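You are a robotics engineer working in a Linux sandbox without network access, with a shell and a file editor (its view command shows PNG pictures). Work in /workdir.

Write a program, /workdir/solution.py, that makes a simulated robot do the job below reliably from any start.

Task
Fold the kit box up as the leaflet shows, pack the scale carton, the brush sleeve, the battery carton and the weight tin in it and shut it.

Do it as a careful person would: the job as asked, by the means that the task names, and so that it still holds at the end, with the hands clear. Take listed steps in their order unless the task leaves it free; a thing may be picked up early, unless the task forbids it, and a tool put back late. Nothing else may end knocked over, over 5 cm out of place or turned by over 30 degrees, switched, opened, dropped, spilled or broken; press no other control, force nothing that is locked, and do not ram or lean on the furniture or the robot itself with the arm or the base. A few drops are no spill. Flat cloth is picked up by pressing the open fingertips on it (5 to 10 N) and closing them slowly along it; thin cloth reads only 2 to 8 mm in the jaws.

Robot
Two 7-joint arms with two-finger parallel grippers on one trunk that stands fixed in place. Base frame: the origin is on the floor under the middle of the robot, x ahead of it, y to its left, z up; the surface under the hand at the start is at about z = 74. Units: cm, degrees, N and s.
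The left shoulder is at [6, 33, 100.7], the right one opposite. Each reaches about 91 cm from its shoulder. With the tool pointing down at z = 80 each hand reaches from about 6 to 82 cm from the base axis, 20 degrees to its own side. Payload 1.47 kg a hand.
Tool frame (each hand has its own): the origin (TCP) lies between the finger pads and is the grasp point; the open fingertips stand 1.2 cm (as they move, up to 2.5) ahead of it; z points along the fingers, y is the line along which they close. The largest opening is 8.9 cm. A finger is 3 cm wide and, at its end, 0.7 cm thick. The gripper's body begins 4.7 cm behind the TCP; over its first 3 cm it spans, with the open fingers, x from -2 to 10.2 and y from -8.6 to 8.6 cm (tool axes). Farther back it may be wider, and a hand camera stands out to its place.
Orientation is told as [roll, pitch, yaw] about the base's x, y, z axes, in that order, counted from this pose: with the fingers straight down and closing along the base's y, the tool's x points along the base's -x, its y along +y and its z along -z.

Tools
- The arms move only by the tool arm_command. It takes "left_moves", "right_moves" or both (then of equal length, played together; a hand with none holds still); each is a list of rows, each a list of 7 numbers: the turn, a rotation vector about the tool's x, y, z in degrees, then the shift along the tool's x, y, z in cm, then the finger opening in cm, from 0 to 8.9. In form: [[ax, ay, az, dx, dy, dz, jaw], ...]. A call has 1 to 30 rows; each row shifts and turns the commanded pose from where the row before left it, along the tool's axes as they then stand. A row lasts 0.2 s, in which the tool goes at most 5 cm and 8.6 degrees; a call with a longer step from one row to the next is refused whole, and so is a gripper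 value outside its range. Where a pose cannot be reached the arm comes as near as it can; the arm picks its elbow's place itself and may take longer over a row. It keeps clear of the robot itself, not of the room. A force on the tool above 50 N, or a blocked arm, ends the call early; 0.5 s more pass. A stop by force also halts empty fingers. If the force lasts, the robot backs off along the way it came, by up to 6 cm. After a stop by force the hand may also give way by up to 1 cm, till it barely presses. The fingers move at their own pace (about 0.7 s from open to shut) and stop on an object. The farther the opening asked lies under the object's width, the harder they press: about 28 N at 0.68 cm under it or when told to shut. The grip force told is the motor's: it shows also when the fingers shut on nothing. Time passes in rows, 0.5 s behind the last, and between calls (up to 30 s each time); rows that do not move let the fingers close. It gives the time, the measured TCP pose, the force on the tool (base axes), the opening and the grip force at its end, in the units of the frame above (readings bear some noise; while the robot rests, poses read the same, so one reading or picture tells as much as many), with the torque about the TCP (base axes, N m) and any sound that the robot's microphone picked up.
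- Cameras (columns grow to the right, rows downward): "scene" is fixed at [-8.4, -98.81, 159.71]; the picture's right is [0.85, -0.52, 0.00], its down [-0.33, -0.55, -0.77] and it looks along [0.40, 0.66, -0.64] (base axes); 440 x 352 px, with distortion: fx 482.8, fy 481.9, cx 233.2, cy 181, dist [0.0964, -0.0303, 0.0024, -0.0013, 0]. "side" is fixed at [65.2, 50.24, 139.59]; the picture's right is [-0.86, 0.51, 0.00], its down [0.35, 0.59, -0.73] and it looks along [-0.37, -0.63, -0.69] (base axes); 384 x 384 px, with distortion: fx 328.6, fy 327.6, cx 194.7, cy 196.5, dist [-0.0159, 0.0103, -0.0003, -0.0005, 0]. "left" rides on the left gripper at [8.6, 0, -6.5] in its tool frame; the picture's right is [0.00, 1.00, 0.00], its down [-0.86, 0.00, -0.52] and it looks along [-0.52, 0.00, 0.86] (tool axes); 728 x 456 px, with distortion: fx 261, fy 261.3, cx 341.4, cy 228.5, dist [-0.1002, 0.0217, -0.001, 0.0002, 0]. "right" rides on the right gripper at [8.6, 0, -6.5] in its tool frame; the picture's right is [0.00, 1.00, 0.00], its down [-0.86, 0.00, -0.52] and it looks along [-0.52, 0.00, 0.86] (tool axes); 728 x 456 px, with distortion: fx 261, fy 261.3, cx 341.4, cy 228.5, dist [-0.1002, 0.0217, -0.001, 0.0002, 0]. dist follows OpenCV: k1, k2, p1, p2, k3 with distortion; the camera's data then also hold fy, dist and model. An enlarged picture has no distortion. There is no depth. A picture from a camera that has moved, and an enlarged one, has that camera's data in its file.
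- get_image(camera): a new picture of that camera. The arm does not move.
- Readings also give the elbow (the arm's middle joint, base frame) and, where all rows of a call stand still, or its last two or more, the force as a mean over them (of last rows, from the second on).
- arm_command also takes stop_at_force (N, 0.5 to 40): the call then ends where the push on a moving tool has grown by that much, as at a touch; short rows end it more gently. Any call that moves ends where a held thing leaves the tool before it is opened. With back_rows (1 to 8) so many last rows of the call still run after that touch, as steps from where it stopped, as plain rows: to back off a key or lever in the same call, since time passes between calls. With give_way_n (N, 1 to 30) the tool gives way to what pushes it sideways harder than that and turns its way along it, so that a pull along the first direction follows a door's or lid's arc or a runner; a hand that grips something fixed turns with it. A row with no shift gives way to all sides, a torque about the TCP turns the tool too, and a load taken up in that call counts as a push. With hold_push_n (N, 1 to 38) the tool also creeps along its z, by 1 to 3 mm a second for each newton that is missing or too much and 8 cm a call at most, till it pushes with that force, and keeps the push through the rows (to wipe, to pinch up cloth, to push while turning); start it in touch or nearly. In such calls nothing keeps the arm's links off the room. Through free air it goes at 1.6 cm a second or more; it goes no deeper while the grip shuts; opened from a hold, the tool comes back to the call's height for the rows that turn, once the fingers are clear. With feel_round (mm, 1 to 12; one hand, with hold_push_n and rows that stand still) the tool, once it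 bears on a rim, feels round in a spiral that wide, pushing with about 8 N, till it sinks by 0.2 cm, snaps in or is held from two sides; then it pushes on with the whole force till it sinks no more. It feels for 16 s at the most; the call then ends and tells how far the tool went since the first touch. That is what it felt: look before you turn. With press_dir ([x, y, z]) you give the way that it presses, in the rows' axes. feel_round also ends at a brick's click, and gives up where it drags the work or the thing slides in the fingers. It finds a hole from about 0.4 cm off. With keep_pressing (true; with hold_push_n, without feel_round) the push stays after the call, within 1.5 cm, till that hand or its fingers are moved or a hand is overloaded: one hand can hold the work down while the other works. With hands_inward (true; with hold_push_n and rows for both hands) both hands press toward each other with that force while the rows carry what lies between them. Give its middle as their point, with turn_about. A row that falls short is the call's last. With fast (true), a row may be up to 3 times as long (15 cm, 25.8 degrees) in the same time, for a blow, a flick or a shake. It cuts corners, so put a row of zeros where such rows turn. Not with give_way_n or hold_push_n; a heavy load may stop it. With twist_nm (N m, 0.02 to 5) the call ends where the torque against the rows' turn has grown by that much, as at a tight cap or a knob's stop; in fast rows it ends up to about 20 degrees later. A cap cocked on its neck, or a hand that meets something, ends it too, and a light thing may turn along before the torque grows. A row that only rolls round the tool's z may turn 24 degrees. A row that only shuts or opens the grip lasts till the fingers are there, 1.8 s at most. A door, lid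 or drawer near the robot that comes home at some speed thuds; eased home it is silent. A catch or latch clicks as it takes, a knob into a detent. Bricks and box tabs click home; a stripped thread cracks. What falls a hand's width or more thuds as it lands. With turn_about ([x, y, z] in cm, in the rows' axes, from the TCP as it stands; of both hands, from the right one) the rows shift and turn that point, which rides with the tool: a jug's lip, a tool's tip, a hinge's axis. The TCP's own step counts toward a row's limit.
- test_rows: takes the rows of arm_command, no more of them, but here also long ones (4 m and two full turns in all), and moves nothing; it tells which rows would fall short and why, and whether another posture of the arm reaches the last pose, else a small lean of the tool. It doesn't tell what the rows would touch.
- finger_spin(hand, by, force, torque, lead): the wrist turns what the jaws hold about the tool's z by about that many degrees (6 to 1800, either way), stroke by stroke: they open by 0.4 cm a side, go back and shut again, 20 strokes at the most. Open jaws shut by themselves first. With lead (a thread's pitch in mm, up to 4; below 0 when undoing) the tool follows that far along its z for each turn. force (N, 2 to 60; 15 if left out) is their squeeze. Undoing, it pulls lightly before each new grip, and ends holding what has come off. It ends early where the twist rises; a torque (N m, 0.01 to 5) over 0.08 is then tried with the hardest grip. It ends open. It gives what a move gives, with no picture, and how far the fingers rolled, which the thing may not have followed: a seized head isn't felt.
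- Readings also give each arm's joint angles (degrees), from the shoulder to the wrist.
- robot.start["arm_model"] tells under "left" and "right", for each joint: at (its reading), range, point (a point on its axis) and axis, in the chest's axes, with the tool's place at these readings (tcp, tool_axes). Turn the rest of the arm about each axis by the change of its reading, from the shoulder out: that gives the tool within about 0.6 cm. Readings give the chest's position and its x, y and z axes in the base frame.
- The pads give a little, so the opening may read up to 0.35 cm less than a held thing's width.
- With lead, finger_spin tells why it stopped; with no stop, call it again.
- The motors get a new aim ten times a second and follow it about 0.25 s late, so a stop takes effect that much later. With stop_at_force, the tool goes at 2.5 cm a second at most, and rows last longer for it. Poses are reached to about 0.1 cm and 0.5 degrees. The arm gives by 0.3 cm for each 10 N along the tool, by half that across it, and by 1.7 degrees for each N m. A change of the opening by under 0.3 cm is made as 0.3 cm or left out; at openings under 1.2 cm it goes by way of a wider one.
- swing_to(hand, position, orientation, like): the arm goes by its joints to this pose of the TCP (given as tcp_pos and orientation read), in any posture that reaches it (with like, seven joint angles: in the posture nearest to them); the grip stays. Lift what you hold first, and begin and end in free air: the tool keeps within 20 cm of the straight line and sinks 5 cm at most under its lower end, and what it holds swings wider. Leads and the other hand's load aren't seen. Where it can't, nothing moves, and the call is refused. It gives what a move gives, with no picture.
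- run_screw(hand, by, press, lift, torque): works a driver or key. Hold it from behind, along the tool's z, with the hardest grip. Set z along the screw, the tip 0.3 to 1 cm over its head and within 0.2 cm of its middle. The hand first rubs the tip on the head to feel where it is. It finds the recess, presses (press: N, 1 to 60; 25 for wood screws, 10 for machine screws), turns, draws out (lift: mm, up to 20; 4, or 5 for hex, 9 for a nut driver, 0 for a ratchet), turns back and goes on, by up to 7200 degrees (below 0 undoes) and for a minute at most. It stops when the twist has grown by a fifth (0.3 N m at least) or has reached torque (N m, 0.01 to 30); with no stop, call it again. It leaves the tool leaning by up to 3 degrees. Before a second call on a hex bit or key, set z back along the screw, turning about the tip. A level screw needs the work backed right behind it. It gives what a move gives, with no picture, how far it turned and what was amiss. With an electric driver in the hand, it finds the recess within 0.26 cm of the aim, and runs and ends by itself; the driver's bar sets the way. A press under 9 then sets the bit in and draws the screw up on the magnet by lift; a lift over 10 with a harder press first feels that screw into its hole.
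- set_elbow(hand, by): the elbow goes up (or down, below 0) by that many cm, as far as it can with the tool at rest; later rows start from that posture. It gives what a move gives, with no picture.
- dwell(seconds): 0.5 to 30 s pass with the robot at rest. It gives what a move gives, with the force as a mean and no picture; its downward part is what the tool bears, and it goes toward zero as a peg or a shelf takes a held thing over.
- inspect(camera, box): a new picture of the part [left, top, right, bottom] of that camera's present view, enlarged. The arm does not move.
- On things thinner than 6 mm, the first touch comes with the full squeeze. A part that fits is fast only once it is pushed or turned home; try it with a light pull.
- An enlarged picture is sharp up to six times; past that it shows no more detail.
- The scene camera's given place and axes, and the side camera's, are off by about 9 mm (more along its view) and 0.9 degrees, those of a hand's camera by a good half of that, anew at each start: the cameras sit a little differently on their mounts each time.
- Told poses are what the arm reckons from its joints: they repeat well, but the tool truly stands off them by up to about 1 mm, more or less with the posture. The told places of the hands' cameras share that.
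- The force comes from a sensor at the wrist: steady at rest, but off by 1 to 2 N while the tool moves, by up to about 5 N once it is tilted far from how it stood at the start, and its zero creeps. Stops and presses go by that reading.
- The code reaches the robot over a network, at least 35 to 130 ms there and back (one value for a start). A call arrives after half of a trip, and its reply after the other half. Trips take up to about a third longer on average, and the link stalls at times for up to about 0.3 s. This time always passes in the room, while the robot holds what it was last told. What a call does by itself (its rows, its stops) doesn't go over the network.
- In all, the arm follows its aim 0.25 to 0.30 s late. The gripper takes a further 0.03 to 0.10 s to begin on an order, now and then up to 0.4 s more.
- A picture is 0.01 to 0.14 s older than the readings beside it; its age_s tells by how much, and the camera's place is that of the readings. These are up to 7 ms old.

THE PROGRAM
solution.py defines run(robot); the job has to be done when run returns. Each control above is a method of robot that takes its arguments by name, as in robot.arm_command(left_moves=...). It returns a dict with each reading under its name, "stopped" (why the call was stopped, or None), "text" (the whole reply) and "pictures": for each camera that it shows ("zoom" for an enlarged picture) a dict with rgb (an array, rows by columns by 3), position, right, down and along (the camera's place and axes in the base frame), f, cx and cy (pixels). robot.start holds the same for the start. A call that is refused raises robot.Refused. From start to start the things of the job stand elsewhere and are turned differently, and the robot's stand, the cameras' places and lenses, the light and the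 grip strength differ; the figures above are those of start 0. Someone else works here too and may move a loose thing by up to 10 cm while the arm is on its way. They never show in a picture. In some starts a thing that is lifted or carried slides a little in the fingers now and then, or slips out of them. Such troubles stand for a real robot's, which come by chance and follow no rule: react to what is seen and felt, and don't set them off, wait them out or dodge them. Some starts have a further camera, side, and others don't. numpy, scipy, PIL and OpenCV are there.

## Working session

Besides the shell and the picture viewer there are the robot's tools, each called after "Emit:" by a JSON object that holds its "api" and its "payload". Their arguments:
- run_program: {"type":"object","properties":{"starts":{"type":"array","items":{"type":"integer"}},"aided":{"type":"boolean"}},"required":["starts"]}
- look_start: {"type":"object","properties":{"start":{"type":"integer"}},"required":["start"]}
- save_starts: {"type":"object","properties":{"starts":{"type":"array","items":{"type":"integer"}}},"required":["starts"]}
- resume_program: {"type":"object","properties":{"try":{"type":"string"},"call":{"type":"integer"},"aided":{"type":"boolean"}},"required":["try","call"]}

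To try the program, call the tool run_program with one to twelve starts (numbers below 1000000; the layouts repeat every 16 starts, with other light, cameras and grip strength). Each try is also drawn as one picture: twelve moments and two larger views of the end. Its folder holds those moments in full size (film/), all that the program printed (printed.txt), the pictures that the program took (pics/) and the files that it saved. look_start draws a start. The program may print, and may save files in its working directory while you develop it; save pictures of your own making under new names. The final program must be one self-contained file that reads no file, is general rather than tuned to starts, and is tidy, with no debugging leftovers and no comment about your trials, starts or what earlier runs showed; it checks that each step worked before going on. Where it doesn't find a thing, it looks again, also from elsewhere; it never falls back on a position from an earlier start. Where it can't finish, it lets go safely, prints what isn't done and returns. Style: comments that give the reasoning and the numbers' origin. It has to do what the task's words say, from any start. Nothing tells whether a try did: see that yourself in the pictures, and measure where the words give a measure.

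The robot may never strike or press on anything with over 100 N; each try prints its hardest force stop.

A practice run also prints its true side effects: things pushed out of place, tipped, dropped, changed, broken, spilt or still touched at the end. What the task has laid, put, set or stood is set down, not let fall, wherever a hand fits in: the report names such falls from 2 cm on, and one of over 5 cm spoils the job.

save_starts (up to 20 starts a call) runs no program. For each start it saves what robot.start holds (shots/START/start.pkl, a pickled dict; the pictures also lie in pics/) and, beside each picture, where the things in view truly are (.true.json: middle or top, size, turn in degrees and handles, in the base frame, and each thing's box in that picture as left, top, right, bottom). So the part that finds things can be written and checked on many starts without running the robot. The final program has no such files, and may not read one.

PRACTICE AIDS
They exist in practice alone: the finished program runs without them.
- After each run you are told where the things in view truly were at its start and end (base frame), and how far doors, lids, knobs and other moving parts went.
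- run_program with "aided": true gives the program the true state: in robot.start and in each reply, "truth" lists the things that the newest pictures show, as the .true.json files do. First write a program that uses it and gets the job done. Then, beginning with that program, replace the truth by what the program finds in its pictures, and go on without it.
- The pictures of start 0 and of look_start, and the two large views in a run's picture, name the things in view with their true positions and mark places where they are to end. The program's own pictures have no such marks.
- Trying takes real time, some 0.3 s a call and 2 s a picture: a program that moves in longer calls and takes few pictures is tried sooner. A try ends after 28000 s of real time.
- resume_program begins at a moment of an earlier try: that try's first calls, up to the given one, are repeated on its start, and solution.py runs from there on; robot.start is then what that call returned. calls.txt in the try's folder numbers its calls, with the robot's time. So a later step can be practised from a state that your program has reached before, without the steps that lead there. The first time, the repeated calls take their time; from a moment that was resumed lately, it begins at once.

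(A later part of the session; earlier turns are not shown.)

```bash
cd /workdir && sed -n 1,290p src/e_steps.py
```

```text
# ------------------------------------------------------------------------------------ the job

NEAREST = 42    # with the box any nearer, the right elbow is fully bent at the panels on the near side


def front_point(front, top, inner, along, u=0.0):
    """A point on the inner wall, along cm from its crease, for these three crease angles."""
    return (HINGE['front wall'] + U * u + LENGTH['front wall'] * rising(V, front)
            + LENGTH['wall top'] * rising(V, front + top) + along * rising(V, front + top + inner))


def lid_point(back, lid, along, u=0.0):
    """A point on the lid, along cm from its crease, for these two crease angles."""
    return (HINGE['back wall'] + U * u + LENGTH['back wall'] * rising(-V, back)
            + along * rising(-V, back + lid))


def behind(hinge, out, length, angle, radius, axes):
    """The pose in which a shut finger's back lies against the outer face of a raised panel.
    Up to 90 degrees the panel's edge rides on the finger; beyond, the fingertip presses the face."""
    along, normal = rising(out, angle), rising(out, angle - 90)
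    finger = -np.sign(axes[:, 1] @ out)
    if angle <= 90:
        # The finger reaches up to 2.4 below the edge, which bears on its bar, 1.3 from the middle.
        edge = hinge + along * length + normal * CARD / 2
        overlap = min(edge[2] - 0.2, np.interp(angle, [40, 90], [2.4, length - radius + 0.8]))
        edge -= out * np.interp(angle, [15, 30, 60, 90], [0, 0.3, 0.3, 0])
        return edge - axes @ vec(0, finger * 1.3, tip_ahead(0) - overlap), axes, 0.0
    tip = foremost(tip_points(0, [finger]) @ axes.T, -normal)
    return hinge + along * radius + normal * CARD / 2 - tip, axes, 0.0


def behind_lid(angle):
    """The finger's pose behind the lid; the angle is the back wall's and the lid's together."""
    lid = max(angle - 90, min(12, angle / 5))   # the lid's crease gives 12 before the wall stands
    # While the lid is low, an upright finger would push it edge-on: a leaning one ramps it up.
    axes = tool(U, -V, np.interp(angle, [20, 60, 160], [40, 0, 30]))
    return behind(lid_point(angle - lid, lid, 0, -3.5), -V, 14.4, angle,
                  np.interp(angle, [90, 170], [12.6, 10.5]), axes)


class Folder(Eyes):
    """The steps of the leaflet. Each begins with a look and raises Failed if it did not work."""

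    def attempt(self, hand, step, *arguments):
        """Do a step; if it fails, take the hand back and try again."""
        for _ in range(2):
            try:
                return step(*arguments)
            except Failed as error:
                print('Trying again:', error)
                hand.withdraw()
        return step(*arguments)

    # ---- holding and moving the box

    def hold(self, hand, point, axes, force=35):
        """Pin the box with shut fingers. The hand keeps pressing while the other one works: with
        35 N on it, friction holds the blank against a push of about 10 N."""
        box = self.box
        self.look(hand, (0, point[1] / 4, 22), U)
        position, _, _ = touching(point, UP, axes)
        hand.travel(*box.put(position + UP * 9, axes, 0.0))
        if hand.move(box.at(position + UP * 0.7), stop_at_force=8):
            raise Failed('the finger meets something above the place where it is to hold the box')
        hand.pin(force)
        if hand.force[2] < force / 2 or box.local(hand.pose[0])[2] < position[2] - 1.5:
            raise Failed('the finger misses the box')

    def let_go(self, hand):
        """Ease the push off first, or the arm would spring sideways and take the box along."""
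        hand.press(1, 3)
        hand.come_off(UP * 2)
        hand.shift(UP * 11)

    def slide_blank(self, goal):
        """Press the flat blank with both hands and slide it to a pose. The pads grip card better
        than the table does, and two of them, 27 apart, can also turn it."""
        box, link = self.box, self.link
        spots = {self.right: vec(0, -17, CARD + tip_ahead(0)), self.left: vec(0, 10, CARD + tip_ahead(0))}
        for hand, spot in spots.items():
            hand.travel(*box.put(spot + UP * 12, tool(V * hand.side), 0.0))
        before = box.pose
        if not self.track(self.view(self.right)) or norm(box.pose[:2] - before[:2]) > 1.5:
            return      # it has been moved meanwhile
        link.play({hand: [(box.at(spot + UP * 0.4), hand.aim[1], None)] for hand, spot in spots.items()})
        link.play({hand: [(*hand.aim, None)] * 6 for hand in spots}, hold_push_n=12)
        change, middle = goal - box.pose, box.at(0, 0, 0)
        # Half a centimetre a row; a degree moves the farther hand by 0.3.
        parts = sweep(0, 1, 0.5 / max(norm(change[:2]), abs(change[2]) * 0.3, 0.5))[1:]
        link.play({hand: [(middle + vec(*change[:2], 0) * t + rot(UP, change[2] * t) @ (hand.aim[0] - middle),
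                           rot(UP, change[2] * t) @ hand.aim[1], None) for t in parts]
                   for hand in spots}, hold_push_n=12)
        link.play({hand: [(hand.aim[0] + UP * z, hand.aim[1], None) for z in (1, 14)] for hand in spots})
        for hand in spots:
            hand.aim = hand.pose
        box.pose = goal.copy()

    def place_blank(self):
        """Lay the blank straight, with room for a finger all round it, and pin it. The inner wall's
        edge is 19.15 from the middle; the far side wall's is at 15, and a hand behind it needs 3
        more at the least."""
        left, right = self.left, self.right
        self.survey()
        y = self.board_edge(self.leaflet_foot(0) - 21) - 19.15 - 2.5
        foot = self.leaflet_foot(y - 5)
        # The farther right the blank lies, the nearer it has to be for the left arm to reach it;
        # but the table may end as little as 39 before the leaflet.
        x = np.clip(np.interp(y, [-22, -16], [42, 49]), foot - 23, foot - 21)
        goal = vec(max(x, min(NEAREST, foot - 20)), y, 0)

        def in_place(slack):
            return norm(self.box.pose[:2] - goal[:2]) < slack and abs(self.box.pose[2]) < 3 * slack

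        for _ in range(7):
            if in_place(1):
                right.travel(*self.box.put(vec(-6, -30, 20), tool(-V)))
                self.attempt(left, self.hold, left, vec(0, 4, CARD), tool(-V, V, 45))
                self.look(right, (-3, -8, 18), -V)
                if in_place(2):
                    return
                self.let_go(left)
                left.travel(*self.box.put(vec(0, 24, 22), tool(V)))
            self.slide_blank(goal)
            left.travel(*self.box.put(vec(0, 24, 22), tool(V)))
            self.look(right, (0, -10, 24), -V)
        raise Failed('the blank does not slide to its place')

    # ---- raising a panel that lies flat

    def stroke(self, hand, edge, out, radius, camera, force, angles):
        """Set one pad on the table by a panel's edge, push against the edge and rise along an arc:
        friction takes the edge up. Tell through how many of the angles it stayed on the pad."""
        box, jaw, gap = self.box, 4.0, 0.6
        axes = tool(camera, out, 6)     # the lean keeps the other finger 0.4 higher, over the card
        pad = axes @ vec(0, np.sign(axes[:, 1] @ out) * jaw / 2, tip_ahead(jaw))
        start = edge + out * gap - pad
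        hand.travel(*box.put(start + UP * 6, axes, jaw))
        hand.move(box.at(start + UP * 0.35))
        free = hand.force
        hand.press(6, 4, may_stop=True)
        # The finger slides up to the edge and on by as much as it yields, at about 16 N a cm.
        hand.shift(box.axes @ -out * (gap + 0.1 + force / 16), step=0.12, may_stop=True, **hand.pushing(6))
        kept = 0
        for a0, a1 in zip([0, *angles], angles):
            centre = hand.aim[0] - box.axes @ rising(out, a0) * radius
            arc = np.linspace(a0, a1, min(int(radius * (a1 - a0) / 8), 30))     # 0.14 cm a row
            hand.follow([(centre + box.axes @ rising(out, a) * radius, hand.aim[1], None) for a in arc],
                        may_stop=True, **hand.pushing(force, box.axes @ -out))
            if norm(hand.force - free) < 1.3:   # no more than the sensor's drift: it has slipped off
                break
            kept += 1
        hand.shift(box.axes @ out * ((start - box.local(hand.aim[0])) @ out), step=0.7, may_stop=True)
        hand.come_off(UP)
        return kept

    def lift(self, hand, name, hinge, length, camera, place, first_radius=None):
        """Bend a flat panel up so far that it stays off the table and a finger fits behind it.
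        Flat card takes 13 N to start; once its edge is off the table, 5 N carry it further."""
        out = OUT[name]
        edge = hinge * vec(1, 1, 0) + out * length
        for _ in range(4):
            started = self.stroke(hand, edge, out, first_radius or length, camera, 13, [25, 40])
            self.look(hand, place, camera)
            if started:
                raised = self.stroke(hand, edge, out, length, camera, 5, [35, 62]) == 2
                self.box.angles[name] = 27 if raised else 15
                self.look(hand, place, camera)
                if raised:
                    return
        raise Failed(f'the {name} does not come off the table')

    def push_over(self, hand, hinge, out, length, camera, angle, trail):
        """Push a raised panel over with the back of a shut finger and hold it there a while. Open
        fingers would curl in under such a load."""
        def at(a, overlap=0.9):
            axes = tool(camera, out, np.interp(a, [90, 150], [0, trail]))
            return behind(hinge, out, length, a, length - overlap, axes)

        box = self.box
        start, axes, _ = at(15)
        start = start + out * 0.8
        hand.travel(*box.put(start + UP * 7, axes, 0.0))
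        hand.move(box.at(start), step=2)
        hand.follow(box.path(map(at, sweep(15, 90, 5))))
        hand.follow(box.path(map(at, sweep(95, angle, 5))), stop_at_force=25)
        self.link.dwell(12)
        # On the way back the finger lies lower, or the panel's edge would catch under its bar.
        hand.follow(box.path(at(a, 1.7) for a in sweep(angle - 18, 95, 8)))
        hand.shift(box.axes @ out * 2, step=0.7)
        hand.shift(UP * 6)

    def fold_flat_panel(self, name, across, camera, angle, wanted, place, trail=0):
        """Card springs back to about two thirds of what it is folded beyond 14 degrees, if it is
        held for 10 s. So fold a panel to an angle well past the one wanted, and measure from a place
        where it rests. The finger works this far across from the panel's middle, and its wrist
        trails by up to trail degrees."""
        hand, box = self.right, self.box
        hinge = HINGE[name] + across
        self.look(hand, place, camera)
        if box.angles[name] < 45:
            self.lift(hand, name, hinge, LENGTH[name], camera, place)
        for extra in (0, 6):
            self.push_over(hand, hinge, OUT[name], LENGTH[name], camera, angle + extra, trail)
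            box.angles[name] = wanted
            self.look(hand, place, camera, {name: (25, 115)})
            if box.angles[name] > wanted - 7:
                break
        if box.angles[name] < wanted - 18:
            raise Failed(f'the {name} does not stay up')

    # ---- ears

    def sweep_ear(self, hand, side, end, angle):
        """Swing an ear in with the fingertip just over the floor; a higher push tips the side wall."""
        hinge, inward, outward = vec(side * 9.65, end * 7.33, 0), -U * side, V * end

        def at(a, clear=0.0):
            along, ahead = outward * cos(a) + inward * sin(a), inward * cos(a) - outward * sin(a)
            # The wrist trails. It also leans aside: to the left, or the far front ear is out of
            # reach, and off its own shoulder on the way to the near back ear.
            aside = {(1, 1): 15 * max(cos(a), 0), (-1, -1): 8 * clear * off_shoulder}
            lean = -ahead * 10 + V * aside.get((side, end), 0)
            axes = tool(outward, lean, norm(lean))
            points = tip_points(0) @ axes.T
            tip = foremost(points * vec(1, 1, 0), ahead) + UP * points[:, 2].min()
            # It pushes 4.3 out on an ear 5.9 long, and passes 0.35 over the card.
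            return hinge + along * 4.3 - ahead * CARD / 2 - inward * clear + UP * 0.65 - tip, axes, 0.0

        box = self.box
        off_shoulder = np.sign(box.at(hinge + outward * 4.3)[1] - hand.shoulder[1])
        start, axes, _ = at(0, 2.4)
        hand.travel(*box.put(start + UP * 9, axes, 0.0))
        if hand.move(box.at(start), stop_at_force=8):
            raise Failed('something is in the way beside an ear')
        hand.follow(box.path([at(0, 1.3), *map(at, sweep(0, angle, 10))]), step=1, stop_at_force=15)
        self.link.dwell(8)
        hand.follow(box.path(map(at, sweep(angle, 60, 15))), step=1.5)
        hand.shift(UP * 8)

    def fold_ear(self, hand, where, end, angle):
        """An ear that rests at 65 or more is taken along by the wall that comes up outside it."""
        side, toward = SIDES[where], 1 if end == 'front' else -1
        name, place = f'{where} {end} ear', (side * 6, toward * 8, 18)
        self.look(hand, place, V * toward)
        self.sweep_ear(hand, side, toward, angle)
        self.box.angles[name] = 84
        self.look(hand, place, V * toward, {where + ' side': (65, 100), name: (20, 125)})
        if self.box.angles[name] < 65:
            raise Failed(f'the {name} does not stay in')

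    # ---- front wall

    def crease_inner_wall(self):
        """Take the inner wall by its faces and turn it. A push on its face would bend only the
        crease of the wall top, and the wall would later jam edge-on against the floor."""
        hand, box = self.left, self.box

        def at(front, top, inner, jaw, along=5.2):
            # Working off the middle and leaning toward the robot keeps the wrist within reach. If
            # the box is far off, the pads twist on the card to lean more, and keep off the near ear.
            more = far * np.interp(front + top + inner, [75, 135], [0, 1])
            axes = tool(U, V, 90 - front - top - inner) @ rot(V, 8 + 17 * more)
            return front_point(front, top, inner, along, far - 1), axes, jaw

        self.look(hand, (0, 12, 18), U)
        far = np.interp(norm(box.pose[:2] - hand.shoulder[:2]), [65, 68], [0, 1])
        if box.angles['front wall'] < 20:
            # The first stroke bends the nearest creases, 5.9 from the edge, whatever its arc.
            length = sum(LENGTH[name] for name in ('front wall', 'wall top', 'inner wall'))
            self.lift(hand, 'front wall', HINGE['front wall'], length, U, (0, 12, 18), 5.9)
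        # The wall rests at about 27: the lower finger goes under it and lifts it into the grip.
        position, axes = at(38, 0, 0, 8.0, 6.4)[0], at(45, 0, 0, 8.0)[1]
        # Leaning so, the hand comes nearly in line with the forearm, where the wrist can flip over.
        # With the shoulder turned toward the box from the outset, the wrist stays bent.
        ready = position - axes[:, 2] * 6 + UP * 2
        hand.home()
        hand.swing(box.at(ready + UP * 8), box.axes @ axes, [55, -15, -30, 145, 60, 35, -15])
        hand.move(box.at(ready), jaw=8.0)
        hand.move(box.at(position), step=2)
        hand.follow(box.path(at(44 + 8 * t, 0, 0, 7 - 5.5 * t, 6.2 - t) for t in sweep(0, 1, 0.2)))
        if not hand.pinch_card():
            box.angles['front wall'] = 15
            raise Failed('the inner wall is not between the fingers')
        # The front wall goes flat again meanwhile, so that the hand turns over the floor.
        hand.follow(box.path(at(np.interp(t, [0, 0.6], [52, 1]), 5 * t, 130 * t, 0.0)
                             for t in sweep(0.04, 1, 0.04)), stop_at_force=30)
        self.link.dwell(8)
        # Back to where the crease rests, with the front wall bent up to stay off the table.
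        hand.follow(box.path(at(np.interp(t, [0.3, 1], [1, 55]), 5, np.interp(t, [0, 0.6], [130, 72]), 0.0)
```

```bash
cd /workdir && sed -n 291,541p src/e_steps.py; cat src/f_pack.py
```

```text
                             for t in sweep(0.07, 1, 0.07)))
        self.link.dwell(3)
        hand.follow(box.path(at(a, 5, 72, 0.0) for a in (50, 45, 40, 35)))
        hand.grip(4.0)
        hand.shift(hand.aim[1][:, 2] * -6)
        box.angles.update({'front wall': 28, 'wall top': 7, 'inner wall': 65})

    def roll_front_wall(self):
        """Stand the front wall up with one finger and draw the inner wall down with the other."""
        hand, box = self.left, self.box

        def outer_tip(point, lean, jaw):
            # The hand works off the middle and leans outward, to leave room for the other hand.
            axes = tool(U, V, lean)
            outer = np.sign(axes[:, 1] @ V)
            axes = axes @ rot(V, 12 * outer)
            return point + U * 3 - axes @ vec(0, outer * jaw / 2, tip_ahead(jaw)), axes, jaw

        def raising(a):
            """The outer fingertip on the front wall's outer face, with the wall at this angle."""
            height = np.interp(a, [22, 60], [4.2, 3.2])
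            point = HINGE['front wall'] + height * rising(V, a) + CARD / 2 * rising(V, a - 90)
            return outer_tip(point, np.interp(a, [40, 90], [48, 42]), 8.9)

        def closing(a):
            """The inner fingertip on the inner wall, with both creases together at this angle; the
            outer one stays on the upright wall's face at v = 7.8."""
            top = np.interp(a, [120, 180], [20, 55])
            along = np.interp(a, [90, 180], [3.9, 3.2])
            inner = front_point(89, top, a - top, along) + CARD / 2 * rising(V, a)
            lean = np.interp(a, [50, 90, 130, 170], [48, 34, 16, 0])
            jaw = (7.8 - inner[1]) / cos(lean)
            return outer_tip(inner + jaw * rising(V, -lean), lean, jaw)

        self.look(hand, (0, 12, 18), U)
        position, axes, _ = raising(22)
        entry = position + V * 2.3 * (box.angles['front wall'] < 35)    # round the fold, if it is low
        hand.travel(*box.put(entry - axes[:, 2] * 6 + UP * 6, axes, 8.9))
        hand.follow(box.path((p, axes) for p in (entry - axes[:, 2] * 4, entry, position)), step=1.5)
        hand.follow(box.path(map(raising, sweep(30, 86, 4))))
        hand.follow(box.path(map(closing, sweep(45, 120, 5))), step=1, stop_at_force=35)
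        for _ in range(3):
            for angles in (sweep(125, 165, 5), (170, 175, 180, 180, 180)):
                hand.follow(box.path(map(closing, angles)), step=1, stop_at_force=35)
            # The fold has to push the ears down, and they give way only slowly.
            for _ in range(4):
                if hand.width < 1.4:    # the finished double wall is 1 thick
                    return
                self.link.dwell(5)
            # Opening a little lets a stuck ear settle before the next squeeze.
            hand.follow(box.path(map(closing, sweep(150, 110, 10))), may_stop=True)
        hand.grip(6.0)
        box.angles.update({'front wall': 43, 'wall top': 12, 'inner wall': 75})
        raise Failed('the inner wall does not come down')

    def press_tabs_home(self):
        """Press the wall top down while the left hand keeps the double wall pinched. The push grows
        until both tabs have clicked."""
        hand, box = self.right, self.box
        # Leaning toward the robot keeps the wrist 13 clear of the left forearm. Far to the right
        # that takes less lean, and more would bring the wrist against its own shoulder.
        lean = np.interp(box.pose[1], [-22, -15], [22, 32])
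        position, axes, _ = touching(vec(-5.5, 7.2, 5.95), UP, tool(-V, -U, lean))
        # The hand is nearly in line with the forearm: start with both wrist rolls far from their ends.
        hand.home()
        hand.swing(box.at(-4, -8, 20), box.axes @ axes, [-10, -45, 40, 160, 40, 30, 90])
        hand.move(box.at(-4, -4, 16), jaw=0.0)
        hand.follow(box.path((position + by, axes) for by in (vec(-1, -4, 4), UP * 2, UP * 0.3)), step=2)
        self.link.heard = ''
        # The inner wall has 0.3 to sink: a pinch that sinks farther draws it along and does not brake it.
        self.left.shift(UP * -0.8, step=0.2)
        for force in (10, 20, 25, 30, 35, 38, 38, 38):
            hand.press(force, 4)
            # The wall top turns about its outer edge, so a slight inward drag adds to the leverage.
            hand.press_true(force, box.axes @ -V * force / 7)
            if self.link.heard.count('click') >= 2:
                break
        hand.come_off(UP * 3)
        hand.shift(box.axes @ vec(-2, -4, 3))
        hand.travel(*box.put(vec(-8, -30, 22), tool(-V)))
        if 'click' not in self.link.heard:
            raise Failed('the tabs do not click into their slots')
        box.angles.update({name: 90 for name in CREASES if 'side' in name or 'front' in name})
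        box.angles.update({'wall top': 83, 'inner wall': 97})

    def draw_tray(self):
        """Draw the tray by its front wall to the board, where the left hand reaches all of it."""
        hand, box = self.left, self.box
        x, y, _ = box.pose
        x = max(x, min(NEAREST, self.leaflet_foot(y - 12) - 19))    # the far wing's edge is at 13.5
        goal = vec(x, self.board_edge(x) - 7.8 - 4)     # 4 stay free for a finger
        hand.grip(0.5)
        hand.shift(vec(*goal - box.pose[:2], 0), step=0.8)
        box.pose[:2] = goal
        hand.grip(4.0)
        hand.shift(UP * 9)

    def flatten_wall_top(self):
        """The tabs catch while the wall top still slopes. The fingers' flat end, laid across it,
        bears on its inner edge, where a push has the most leverage."""
        self.hold(self.left, vec(0, 6.0, 5.7), tool(V, V, -5), 38)
        self.link.dwell(4)
        self.let_go(self.left)
        self.box.angles.update({'wall top': 90, 'inner wall': 90})

    # ---- back wall and lid

    def steady(self):
        """Pin the tray by its front wall, out of the lid's way. The fingers' flat end lies on the
        wall's outer edge, and its lower corner hangs outside, so the wall cannot slip from under it."""
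        self.attempt(self.left, self.hold, self.left, vec(3, 9.0, 5.3), tool(V, V, 20), 20)

    def push_lid(self, start, end):
        """Put a finger behind the lid and push it from one angle to another."""
        hand, box = self.right, self.box
        position, axes, _ = behind_lid(start)
        position = position - V * 3.5
        hand.travel(*box.put(position + UP * 9, axes, 0.0))
        hand.move(box.at(position), step=2)
        hand.follow(box.path(map(behind_lid, sweep(start, end, 3))), step=1.5)

    def raise_back_wall(self):
        """Lift the lid by its flap until a finger fits under it, then push the wall upright."""
        hand, box = self.right, self.box

        def at(lid, flap, jaw, along=4.5):
            point = lid_point(lid, 0, LENGTH['lid'], -2) + along * rising(-V, flap)
            return point, tool(U, V, flap - 90), jaw

        self.look(hand, (0, -22, 22), U)
        position, axes, _ = at(0, 75, 6.0, 5.4)
        hand.travel(*box.put(position - axes[:, 2] * 6, axes, 6.0))
        hand.move(box.at(position), step=2)
        hand.follow(box.path([at(0, 75, 3.0, 4.9), at(0, 75, 1.5)]))
        if not hand.pinch_card():
            raise Failed('the flap is not between the fingers')
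        # Bent to 54, the back wall keeps the lid's far end well off the table.
        hand.follow(box.path(at(a, 75 + 0.9 * a, 0.0) for a in sweep(3, 54, 3)))
        self.link.dwell(3)
        hand.follow(box.path(at(a, 72 + a, 0.0) for a in sweep(50, 26, 4)))
        hand.grip(4.0)
        hand.shift(hand.aim[1][:, 2] * -5)
        self.push_lid(12, 110)
        self.link.dwell(10)
        hand.follow(box.path(map(behind_lid, sweep(100, 40, 10))))
        hand.shift(UP * 6)
        box.angles.update({'back wall': 32, 'lid': 2})
        self.look(hand, (3, -18, 28), U, {'back wall': (0, 70)})
        if box.angles['back wall'] < 18:
            raise Failed('the back wall does not stay up')

    def swing_lid(self, wide_open):
        """The right hand swings the lid over. The left one holds the tray till the lid bears down
        on it, and then tucks the flap in behind the front wall."""
        left, right, box = self.left, self.right, self.box

        def swing(start, end):
            if right.follow(box.path(map(behind_lid, sweep(start + 2, end, 2))), stop_at_force=15):
                raise Failed('the lid is blocked')

        def tucking(v, z=6.15):
            """The fingers' narrow side toward the flap, their end just over the wall top."""
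            axes = tool(V, V, 10)
            return box.put(vec(3, v, z) - axes @ vec(-1.6, 0, tip_ahead(0)), axes, 0.0)

        if wide_open:
            self.steady()
            self.look(right, (0, -18, 28), U)
            self.push_lid(12, 100)
            swing(100, 124)
            left.press(1, 3)
            left.come_off(UP * 0.8)
            left.move(*tucking(11), step=1)
        else:
            left.travel(*tucking(13, 14))
            left.move(*tucking(11), step=2)
            self.push_lid(100, 124)
        # At 156 the flap's edge is just over the front wall, whose inner face is at v = 6.8; by
        # 168 it is inside. The wings, creased square, go in by themselves.
        swing(124, 156)
        left.move(*tucking(5.8), step=0.4)
        swing(156, 168)
        left.move(*tucking(10), step=1)
        left.move(*tucking(16, 14))
        swing(168, 180)
        # Held shut a while and let go slowly, the lid is kept down by the flap's friction.
        self.link.dwell(10)
        right.shift(UP * 2, step=0.1)
        box.angles.update({'back wall': 88, 'lid': 92, 'flap': 88})

    def shut(self):
        """Swing the lid over until it is seen to stay shut by itself."""
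        left, right, box = self.left, self.right, self.box
        gap = 90
        for _ in range(4):
            try:
                self.swing_lid(gap == 90)
            except Failed as error:
                print('Trying again:', error)
                left.withdraw()
                box.angles.update({'back wall': 50, 'lid': 34})     # as far as they spring back
            right.withdraw()
            right.travel(*box.put(vec(-4, -32, 26), tool(U)))
            left.grip(8.9)
            gap = lid_gap(box, self.look(left, (0, 11, 16), V))
            if gap <= 3:
                return
        raise Failed('the lid does not stay shut')

    # ---- the leaflet's steps in their order

    def fold_tray(self):
        """Side walls, ears, then the front wall rolled over the ears. Each hand holds while the
        other folds at its own end. Folded to 140 or 150, a crease rests a little short of square."""
        left, right, box = self.left, self.right, self.box
        for where, side in SIDES.items():
            self.attempt(right, self.fold_flat_panel, where + ' side', -3 * V, -V, 150, 84,
                         (side * 3, -8, 18))
        for where in ('far', 'near'):
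            self.attempt(right, self.fold_ear, right, where, 'back', 148)
        self.let_go(left)
        left.travel(*box.put(vec(0, 26, 20), tool(V)))
        self.attempt(right, self.hold, right, vec(0, -5, CARD), tool(U, -V, 42))
        for where in ('far', 'near'):
            self.attempt(left, self.fold_ear, left, where, 'front', 140)
        self.attempt(left, self.crease_inner_wall)
        self.attempt(left, self.roll_front_wall)
        self.let_go(right)
        self.attempt(right, self.press_tabs_home)
        self.draw_tray()
        self.attempt(left, self.flatten_wall_top)

    def fold_lid(self):
        """The wings and the flap are pre-creased while the lid still lies on the table: there it can be
        held, and the raised flap is then the handle by which to lift it."""
        left, right, box = self.left, self.right, self.box
        self.attempt(left, self.hold, left, vec(0, -17, CARD), tool(U, V, 35))
        # The wings have to rest square, or they would land on top of the side walls.
        for where, side in SIDES.items():
            self.attempt(right, self.fold_flat_panel, where + ' wing', -2.5 * V, -V, 155, 89,
                         (side * 3, -25, 18))
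        # The flap is left short of square, so that it will rub on the front wall and keep the lid shut.
        self.attempt(right, self.fold_flat_panel, 'flap', -2 * U, U, 122, 71, (-3, -28, 18), 30)
        right.travel(*box.put(vec(-6, -34, 22), tool(U)))
        self.let_go(left)
        self.steady()
        self.attempt(right, self.raise_back_wall)
        right.travel(*box.put(vec(-4, -32, 26), tool(U)))
        self.let_go(left)


# Each good's place in the box and the way its length runs there. In this order there is room for
# the fingers beside each, and all stay clear of the lid's wings and flap.
PLACES = {'scale carton': (vec(-3.8, -0.3, CARD), V), 'brush sleeve': (vec(1.9, -0.3, CARD), V),
          'battery carton': (vec(5.8, -3.1, CARD), U), 'weight tin': (vec(5.8, 1.9, CARD), U)}


def grip_height(name):
    """The TCP's height over a good's foot, with the fingertips 0.8 clear of the ground."""
    return 0.8 + tip_ahead(SIZES[name][1])


class Packer(Folder):
    def choose_grip(self, view, name, place, yaw):
        """The grip whose fingers keep clearest of the walls and the other goods, as
        (shift from the good's middle, the camera's side, opening)."""
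        length, width, _ = SIZES[name]
        obstacles = [self.box.at(rectangle(19.3, 14.6))]    # the walls
        for other in PLACES:
            score, *found = find_thing(view, other, place, 11, self.level)
            if other != name and score >= SEEN:
                obstacles.append(outline(other, *found))
        obstacles = np.vstack(obstacles)

        def merit(grip):
            # A finger covers 3.2 x 1.3. With 0.6 of room, prefer a central grip and wide jaws.
            shift, camera, jaw = grip
            x, y, _ = np.abs((obstacles - place - shift) @ tool(camera)).T
            gap = np.maximum(x - 1.6, np.abs(y - jaw / 2 - 0.65) - 0.65).min()
            return min(gap, 0.6) - 0.05 * norm(shift) + 0.1 * jaw + 0.05 * camera[1]

        # The camera stays off the side of the arm's own shoulder, where the last joint ends.
        yaws = range(-60, 100, 30) if name == 'weight tin' else [(yaw + 65) % 180 - 65]
        ways = [rot(UP, a) @ U for a in yaws]
        spare = 0 if name == 'weight tin' else length / 2 - 1.5
        return max(((way * spare * part, way, width + room) for way in ways
                    for part in (0, -0.5, 0.5, -1, 1) for room in (2.4, 1.2)), key=merit)

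    def pick(self, view, name, place, yaw, confirmed):
        """Lift a good; tell how far its middle lies from the TCP, toward the camera."""
        hand, width = self.left, SIZES[name][1]
        shift, camera, jaw = self.choose_grip(view, name, place, yaw)
        shift = shift + UP * grip_height(name)
        hand.travel(place + shift + UP * 10, tool(camera), jaw)
        if hand.move(place + shift + UP * 2.5, stop_at_force=5):
            raise Failed(f'something is in the way over the {name}')
        # Someone may have moved it meanwhile: look once more from just above. Glare is worse from
        # here, so only a clear match overrules a place that two looks from higher up confirm.
        score, now, turned = find_thing(self.view(hand), name, place, 10, self.level)
        if score >= (2 * SEEN if confirmed else SEEN):
            # The fingers have 1.2 of room on either side; a smaller change is simply followed.
            if norm(now - place) > 1.5 or name != 'weight tin' and abs(sin(turned - yaw)) > sin(15):
                raise Failed(f'the {name} has moved')
            place = now
        hand.move(place + shift + UP * 2)
        if hand.move(place + shift, stop_at_force=5):
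            hand.come_off(UP * 0.3)     # it may lie on top of something
        hand.grip(width + 0.3)
        # 0.3 under its width is a gentle grip; lying on its side, a carton is narrower.
        for under in (0.3, 0.7, 1.1):
            hand.grip(width - under)
            if hand.holding:
                break
        hand.move(vec(*hand.aim[0][:2], TABLE + 7 + grip_height(name)), step=1.5)     # over the walls
        return -shift @ camera

    def set_down(self, name, off_middle):
        """Carry a good over its place and lower it until it touches the floor."""
        hand, box = self.left, self.box
        goal, way = PLACES[name]

        def over_goal(height):
            return box.put(goal - way * off_middle + UP * (grip_height(name) + height), tool(way))

        for _ in range(4):
            hand.travel(*over_goal(6.7))
            if not hand.holding:
                raise Failed(f'the {name} is not in the hand')
            # The box may have been moved, and the good may have slid in the fingers.
            view, tcp, before = self.view(hand), hand.pose[0], box.pose
            self.track(view)
            score, held, _ = find_thing(view, name, tcp, 4.5, lambda _: tcp[2] - grip_height(name))
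            if score > 0.35:    # it scores less if it hangs aslant, and is then misplaced
                off_middle = (held - tcp) @ box.axes @ way
            if norm(box.pose[:2] - before[:2]) > 1.5:
                continue
            hand.move(*over_goal(6.7))
            if hand.move(*over_goal(1.2), stop_at_force=4):
                # One end touches early: a firmer push turns the good level in the fingers.
                hand.move(*over_goal(-0.3), step=0.3, stop_at_force=8)
            else:
                hand.move(*over_goal(-1), step=0.2, stop_at_force=3)
            if hand.pose[0][2] < over_goal(2.6)[0][2]:      # any higher, it is on a wall
                hand.grip(SIZES[name][1] + 0.6)
                hand.shift(UP * 8, step=2)
                return
            hand.come_off(UP * 3)
        raise Failed(f'the {name} does not go into the box')

    def put_back(self):
        """Set what the left hand holds down on the middle of the board."""
        hand = self.left
        hand.travel(self.board[0] + UP * 12, tool(V))
        hand.shift(UP * -9, stop_at_force=3)
        hand.grip(hand.width + 1)
        hand.shift(UP * 10, step=2)

    def pack(self, name):
        """Fetch a good from wherever it lies, until it is seen at its place in the box."""
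        set_down, place = False, np.zeros(3)
        for tries in range(9):
            before = place
            view, place, yaw = self.find_good(name)
            inside = (np.abs(self.box.local(outline(name, place, yaw))[:, :2]) < FLOOR - CARD / 2).all()
            placed = set_down and norm(self.box.local(place) - PLACES[name][0]) < 1.5
            # If it has fallen into the box and cannot be bettered, it is packed all the same.
            if inside and (placed or tries > 4):
                return
            try:
                self.set_down(name, self.pick(view, name, place, yaw, norm(place - before) < 0.5))
                set_down = True
            except Failed as error:
                print('Trying again:', error)
                set_down = False
                if self.left.holding:
                    self.put_back()
                self.left.withdraw()
        raise Failed(f'the {name} does not get into the box')

    def stand_clear(self):
        """Let go of everything and take both hands up and away."""
        for hand in (self.left, self.right):
            try:
                hand.withdraw()
                hand.move(vec(38, 28 * hand.side, 102))
            except Failed as error:
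                print(f'The {hand.name} hand stays where it is:', error)


def run(robot):
    job = Packer(robot)
    steps = [('lay the blank straight', job.place_blank), ('fold the tray', job.fold_tray),
             ('fold the lid', job.fold_lid),
             *[('pack the ' + name, partial(job.pack, name)) for name in PLACES],
             ('shut the lid', job.shut)]
    try:
        while steps:
            steps[0][1]()
            steps.pop(0)
        print('The box is folded, packed and shut.')
    except Failed as error:
        print(f'Stopped because {error}. Not done:', '; '.join(name for name, _ in steps))
    job.stand_clear()
```

```bash
cd /workdir; cat dev.py; ls v | head -50
```

```text
# ---- development hooks
import pickle, sys, os
from PIL import Image
TRUTH = {}
NAMES = {'near side': 'right side', 'far side': 'left side', 'near wing': 'right lid wing', 'far wing': 'left lid wing', 'flap': 'lid flap',
         'near front ear': 'right front ear', 'far front ear': 'left front ear', 'near back ear': 'right back ear', 'far back ear': 'left back ear'}
def true_pose():
    t = TRUTH['kit box']; pose = vec(*t['centre'][:2], (t['yaw'] + 360) % 360 - 180)
    return pose
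def true_angles():
    return {n: TRUTH['kit box ' + NAMES.get(n, n)]['now'] for n in CREASES if 'kit box ' + NAMES.get(n, n) in TRUTH}
LOG = open('log.txt', 'w'); COUNT = [0, 0]; TOLD = {}; JOB = []
def say(*a): print(*a, file=LOG, flush=True)
def record(job, hand, p, tag):
    COUNT[1] += 1; box = getattr(job, 'box', None)
    pickle.dump(dict(p, tag=tag, hand=hand.name, truth=dict(TRUTH), call=COUNT[0], mount=hand.mount, state=box and (box.pose.copy(), dict(box.angles)), jaws=(job.left.jaw, job.right.jaw),
                     read={k: v for k, v in job.link.reading.items() if k.startswith(('left_', 'right_'))}), open(f'p{COUNT[0]:04d}.pkl', 'wb'))
_call = Link.call
def call(self, control, **kw):
    r = _call(self, control, **kw); COUNT[0] += 1
    for t in r.get('truth') or []: TRUTH[t['name']] = t
    f = sys._getframe(1); names = []
    while f:
        if isinstance(f.f_locals.get('self'), Eyes):
            if not JOB: JOB.append(f.f_locals['self'])
            names.append(f'{f.f_code.co_name}:{f.f_lineno}')
        f = f.f_back
    box = getattr(JOB[0], 'box', None) if JOB else None
    out = f"{COUNT[0]} t{self.reading['time']:.0f} {names[0] if names else ''} {control if control != 'arm_command' else ''}"
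    for h in (self.left, self.right):
        if h.name + '_moves' in kw or control == 'dwell' and norm(h.force) > 2:
            p, F = (box.local(h.pose[0]), h.force @ box.axes) if box else (h.pose[0], h.force)
            out += f" {h.name[0].upper()}({p[0]:.1f} {p[1]:.1f} {p[2]:.1f}) F({F[0]:.0f} {F[1]:.0f} {F[2]:.0f}) w{h.width}"
            out += ' J[' + ' '.join(f'{a:.0f}' for a in self.reading[h.name + '_joint angles']) + ']'
    if 'kit box' in TRUTH:
        now = {''.join(w[0] for w in n.split()) if ' ' in n else n: round(a) for n, a in true_angles().items()}
        now = {**{(n.replace('near ', 'n').replace('far ', 'f').replace('front ear', 'fe').replace('back ear', 'be').replace('front wall', 'fw').replace('wall top', 'wt').replace('inner wall', 'iw').replace('back wall', 'bw')): round(a) for n, a in true_angles().items()}}
        now['box'] = ','.join(f'{x:g}' for x in true_pose()) + (f"/{TRUTH['kit box']['tilt']}" if TRUTH['kit box']['tilt'] else '')
        for n in PLACES:
            if n in TRUTH: now[n.split()[0]] = ','.join(f'{x:g}' for x in (*TRUTH[n]['centre'], TRUTH[n]['yaw'], TRUTH[n]['tilt']))
        out += ''.join(f' {k}={v}' for k, v in now.items() if TOLD.get(k, 0) != v); TOLD.update(now)
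    if r.get('stopped'): out += ' STOP ' + r['stopped'][:90].replace('stopped in ', '').replace('the force on the tool changed by as much as was asked', 'touch').split(';')[0]
    if r.get('heard'): out += f" HEARD {r['heard']}"
    for k in r:
        if 'out of reach' in k: out += f' SHORT {r[k]}'
    say(out)
    return r
Link.call = call

_view = Eyes.view
def view(self, hand):
    w = _view(self, hand); record(self, hand, w.picture, sys._getframe(1).f_code.co_name + ' ' + sys._getframe(2).f_code.co_name); return w
Eyes.view = view
def r1(x): return ','.join(f'{a:.1f}' for a in x)
_track = Eyes.track
def track(self, w):
    before = self.box.pose.copy(); ok = _track(self, w); b = Box(self.box.pose); b.angles = self.box.angles
    say(f'  see {COUNT[0]} {fit_pose(b, w, 0.1):.2f} ' + (f'err {r1(self.box.pose - true_pose())}' if 'kit box' in TRUTH else f'at {r1(self.box.pose)}') + ('' if ok else ' LOST') + (' JUMP' if norm((self.box.pose - before)[:2]) > 1.5 else '')); return ok
Eyes.track = track
_fit_angle = fit_angle
def fit_angle(box, w, name, *a):
    s = _fit_angle(box, w, name, *a); say(f'  angle {name} {box.angles[name]:.0f} ({s:.1f}) true {true_angles().get(name)}'); return s
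_find_thing = find_thing
def find_thing(w, name, *a):
    s, p, yaw = _find_thing(w, name, *a); t = TRUTH.get(name.replace('board', 'goods board'))
    if sys._getframe(1).f_code.co_name != 'choose_grip': say(f'  thing {name} {s:.2f} ' + (f"err {r1((p - t['centre'])[:2])} {(yaw - t['yaw'] + 45) % 90 - 45:.0f}" if t else f'at {r1(p)} {yaw:.0f}'))
    return s, p, yaw
_lid_gap = lid_gap
def lid_gap(box, w):
    g = _lid_gap(box, w); say(f"  gap {g}"); return g
_survey = Eyes.survey
def survey(self):
    _survey(self); say('  survey', r1(self.box.pose), 'leaflet', self.leaflet, 'mounts', r1(self.left.mount), r1(self.right.mount))
Eyes.survey = survey
_print = print
def print(*a, **k):
    _print(*a, **k)
    if 'file' not in k: _print('  PRINT', *a, file=LOG, flush=True)
leaf_a.png
leaf_b.png
leaf_c.png
m.png
mean.npy
ortho.png
reg.pkl
reg.txt
rights.png
scenes.png
```

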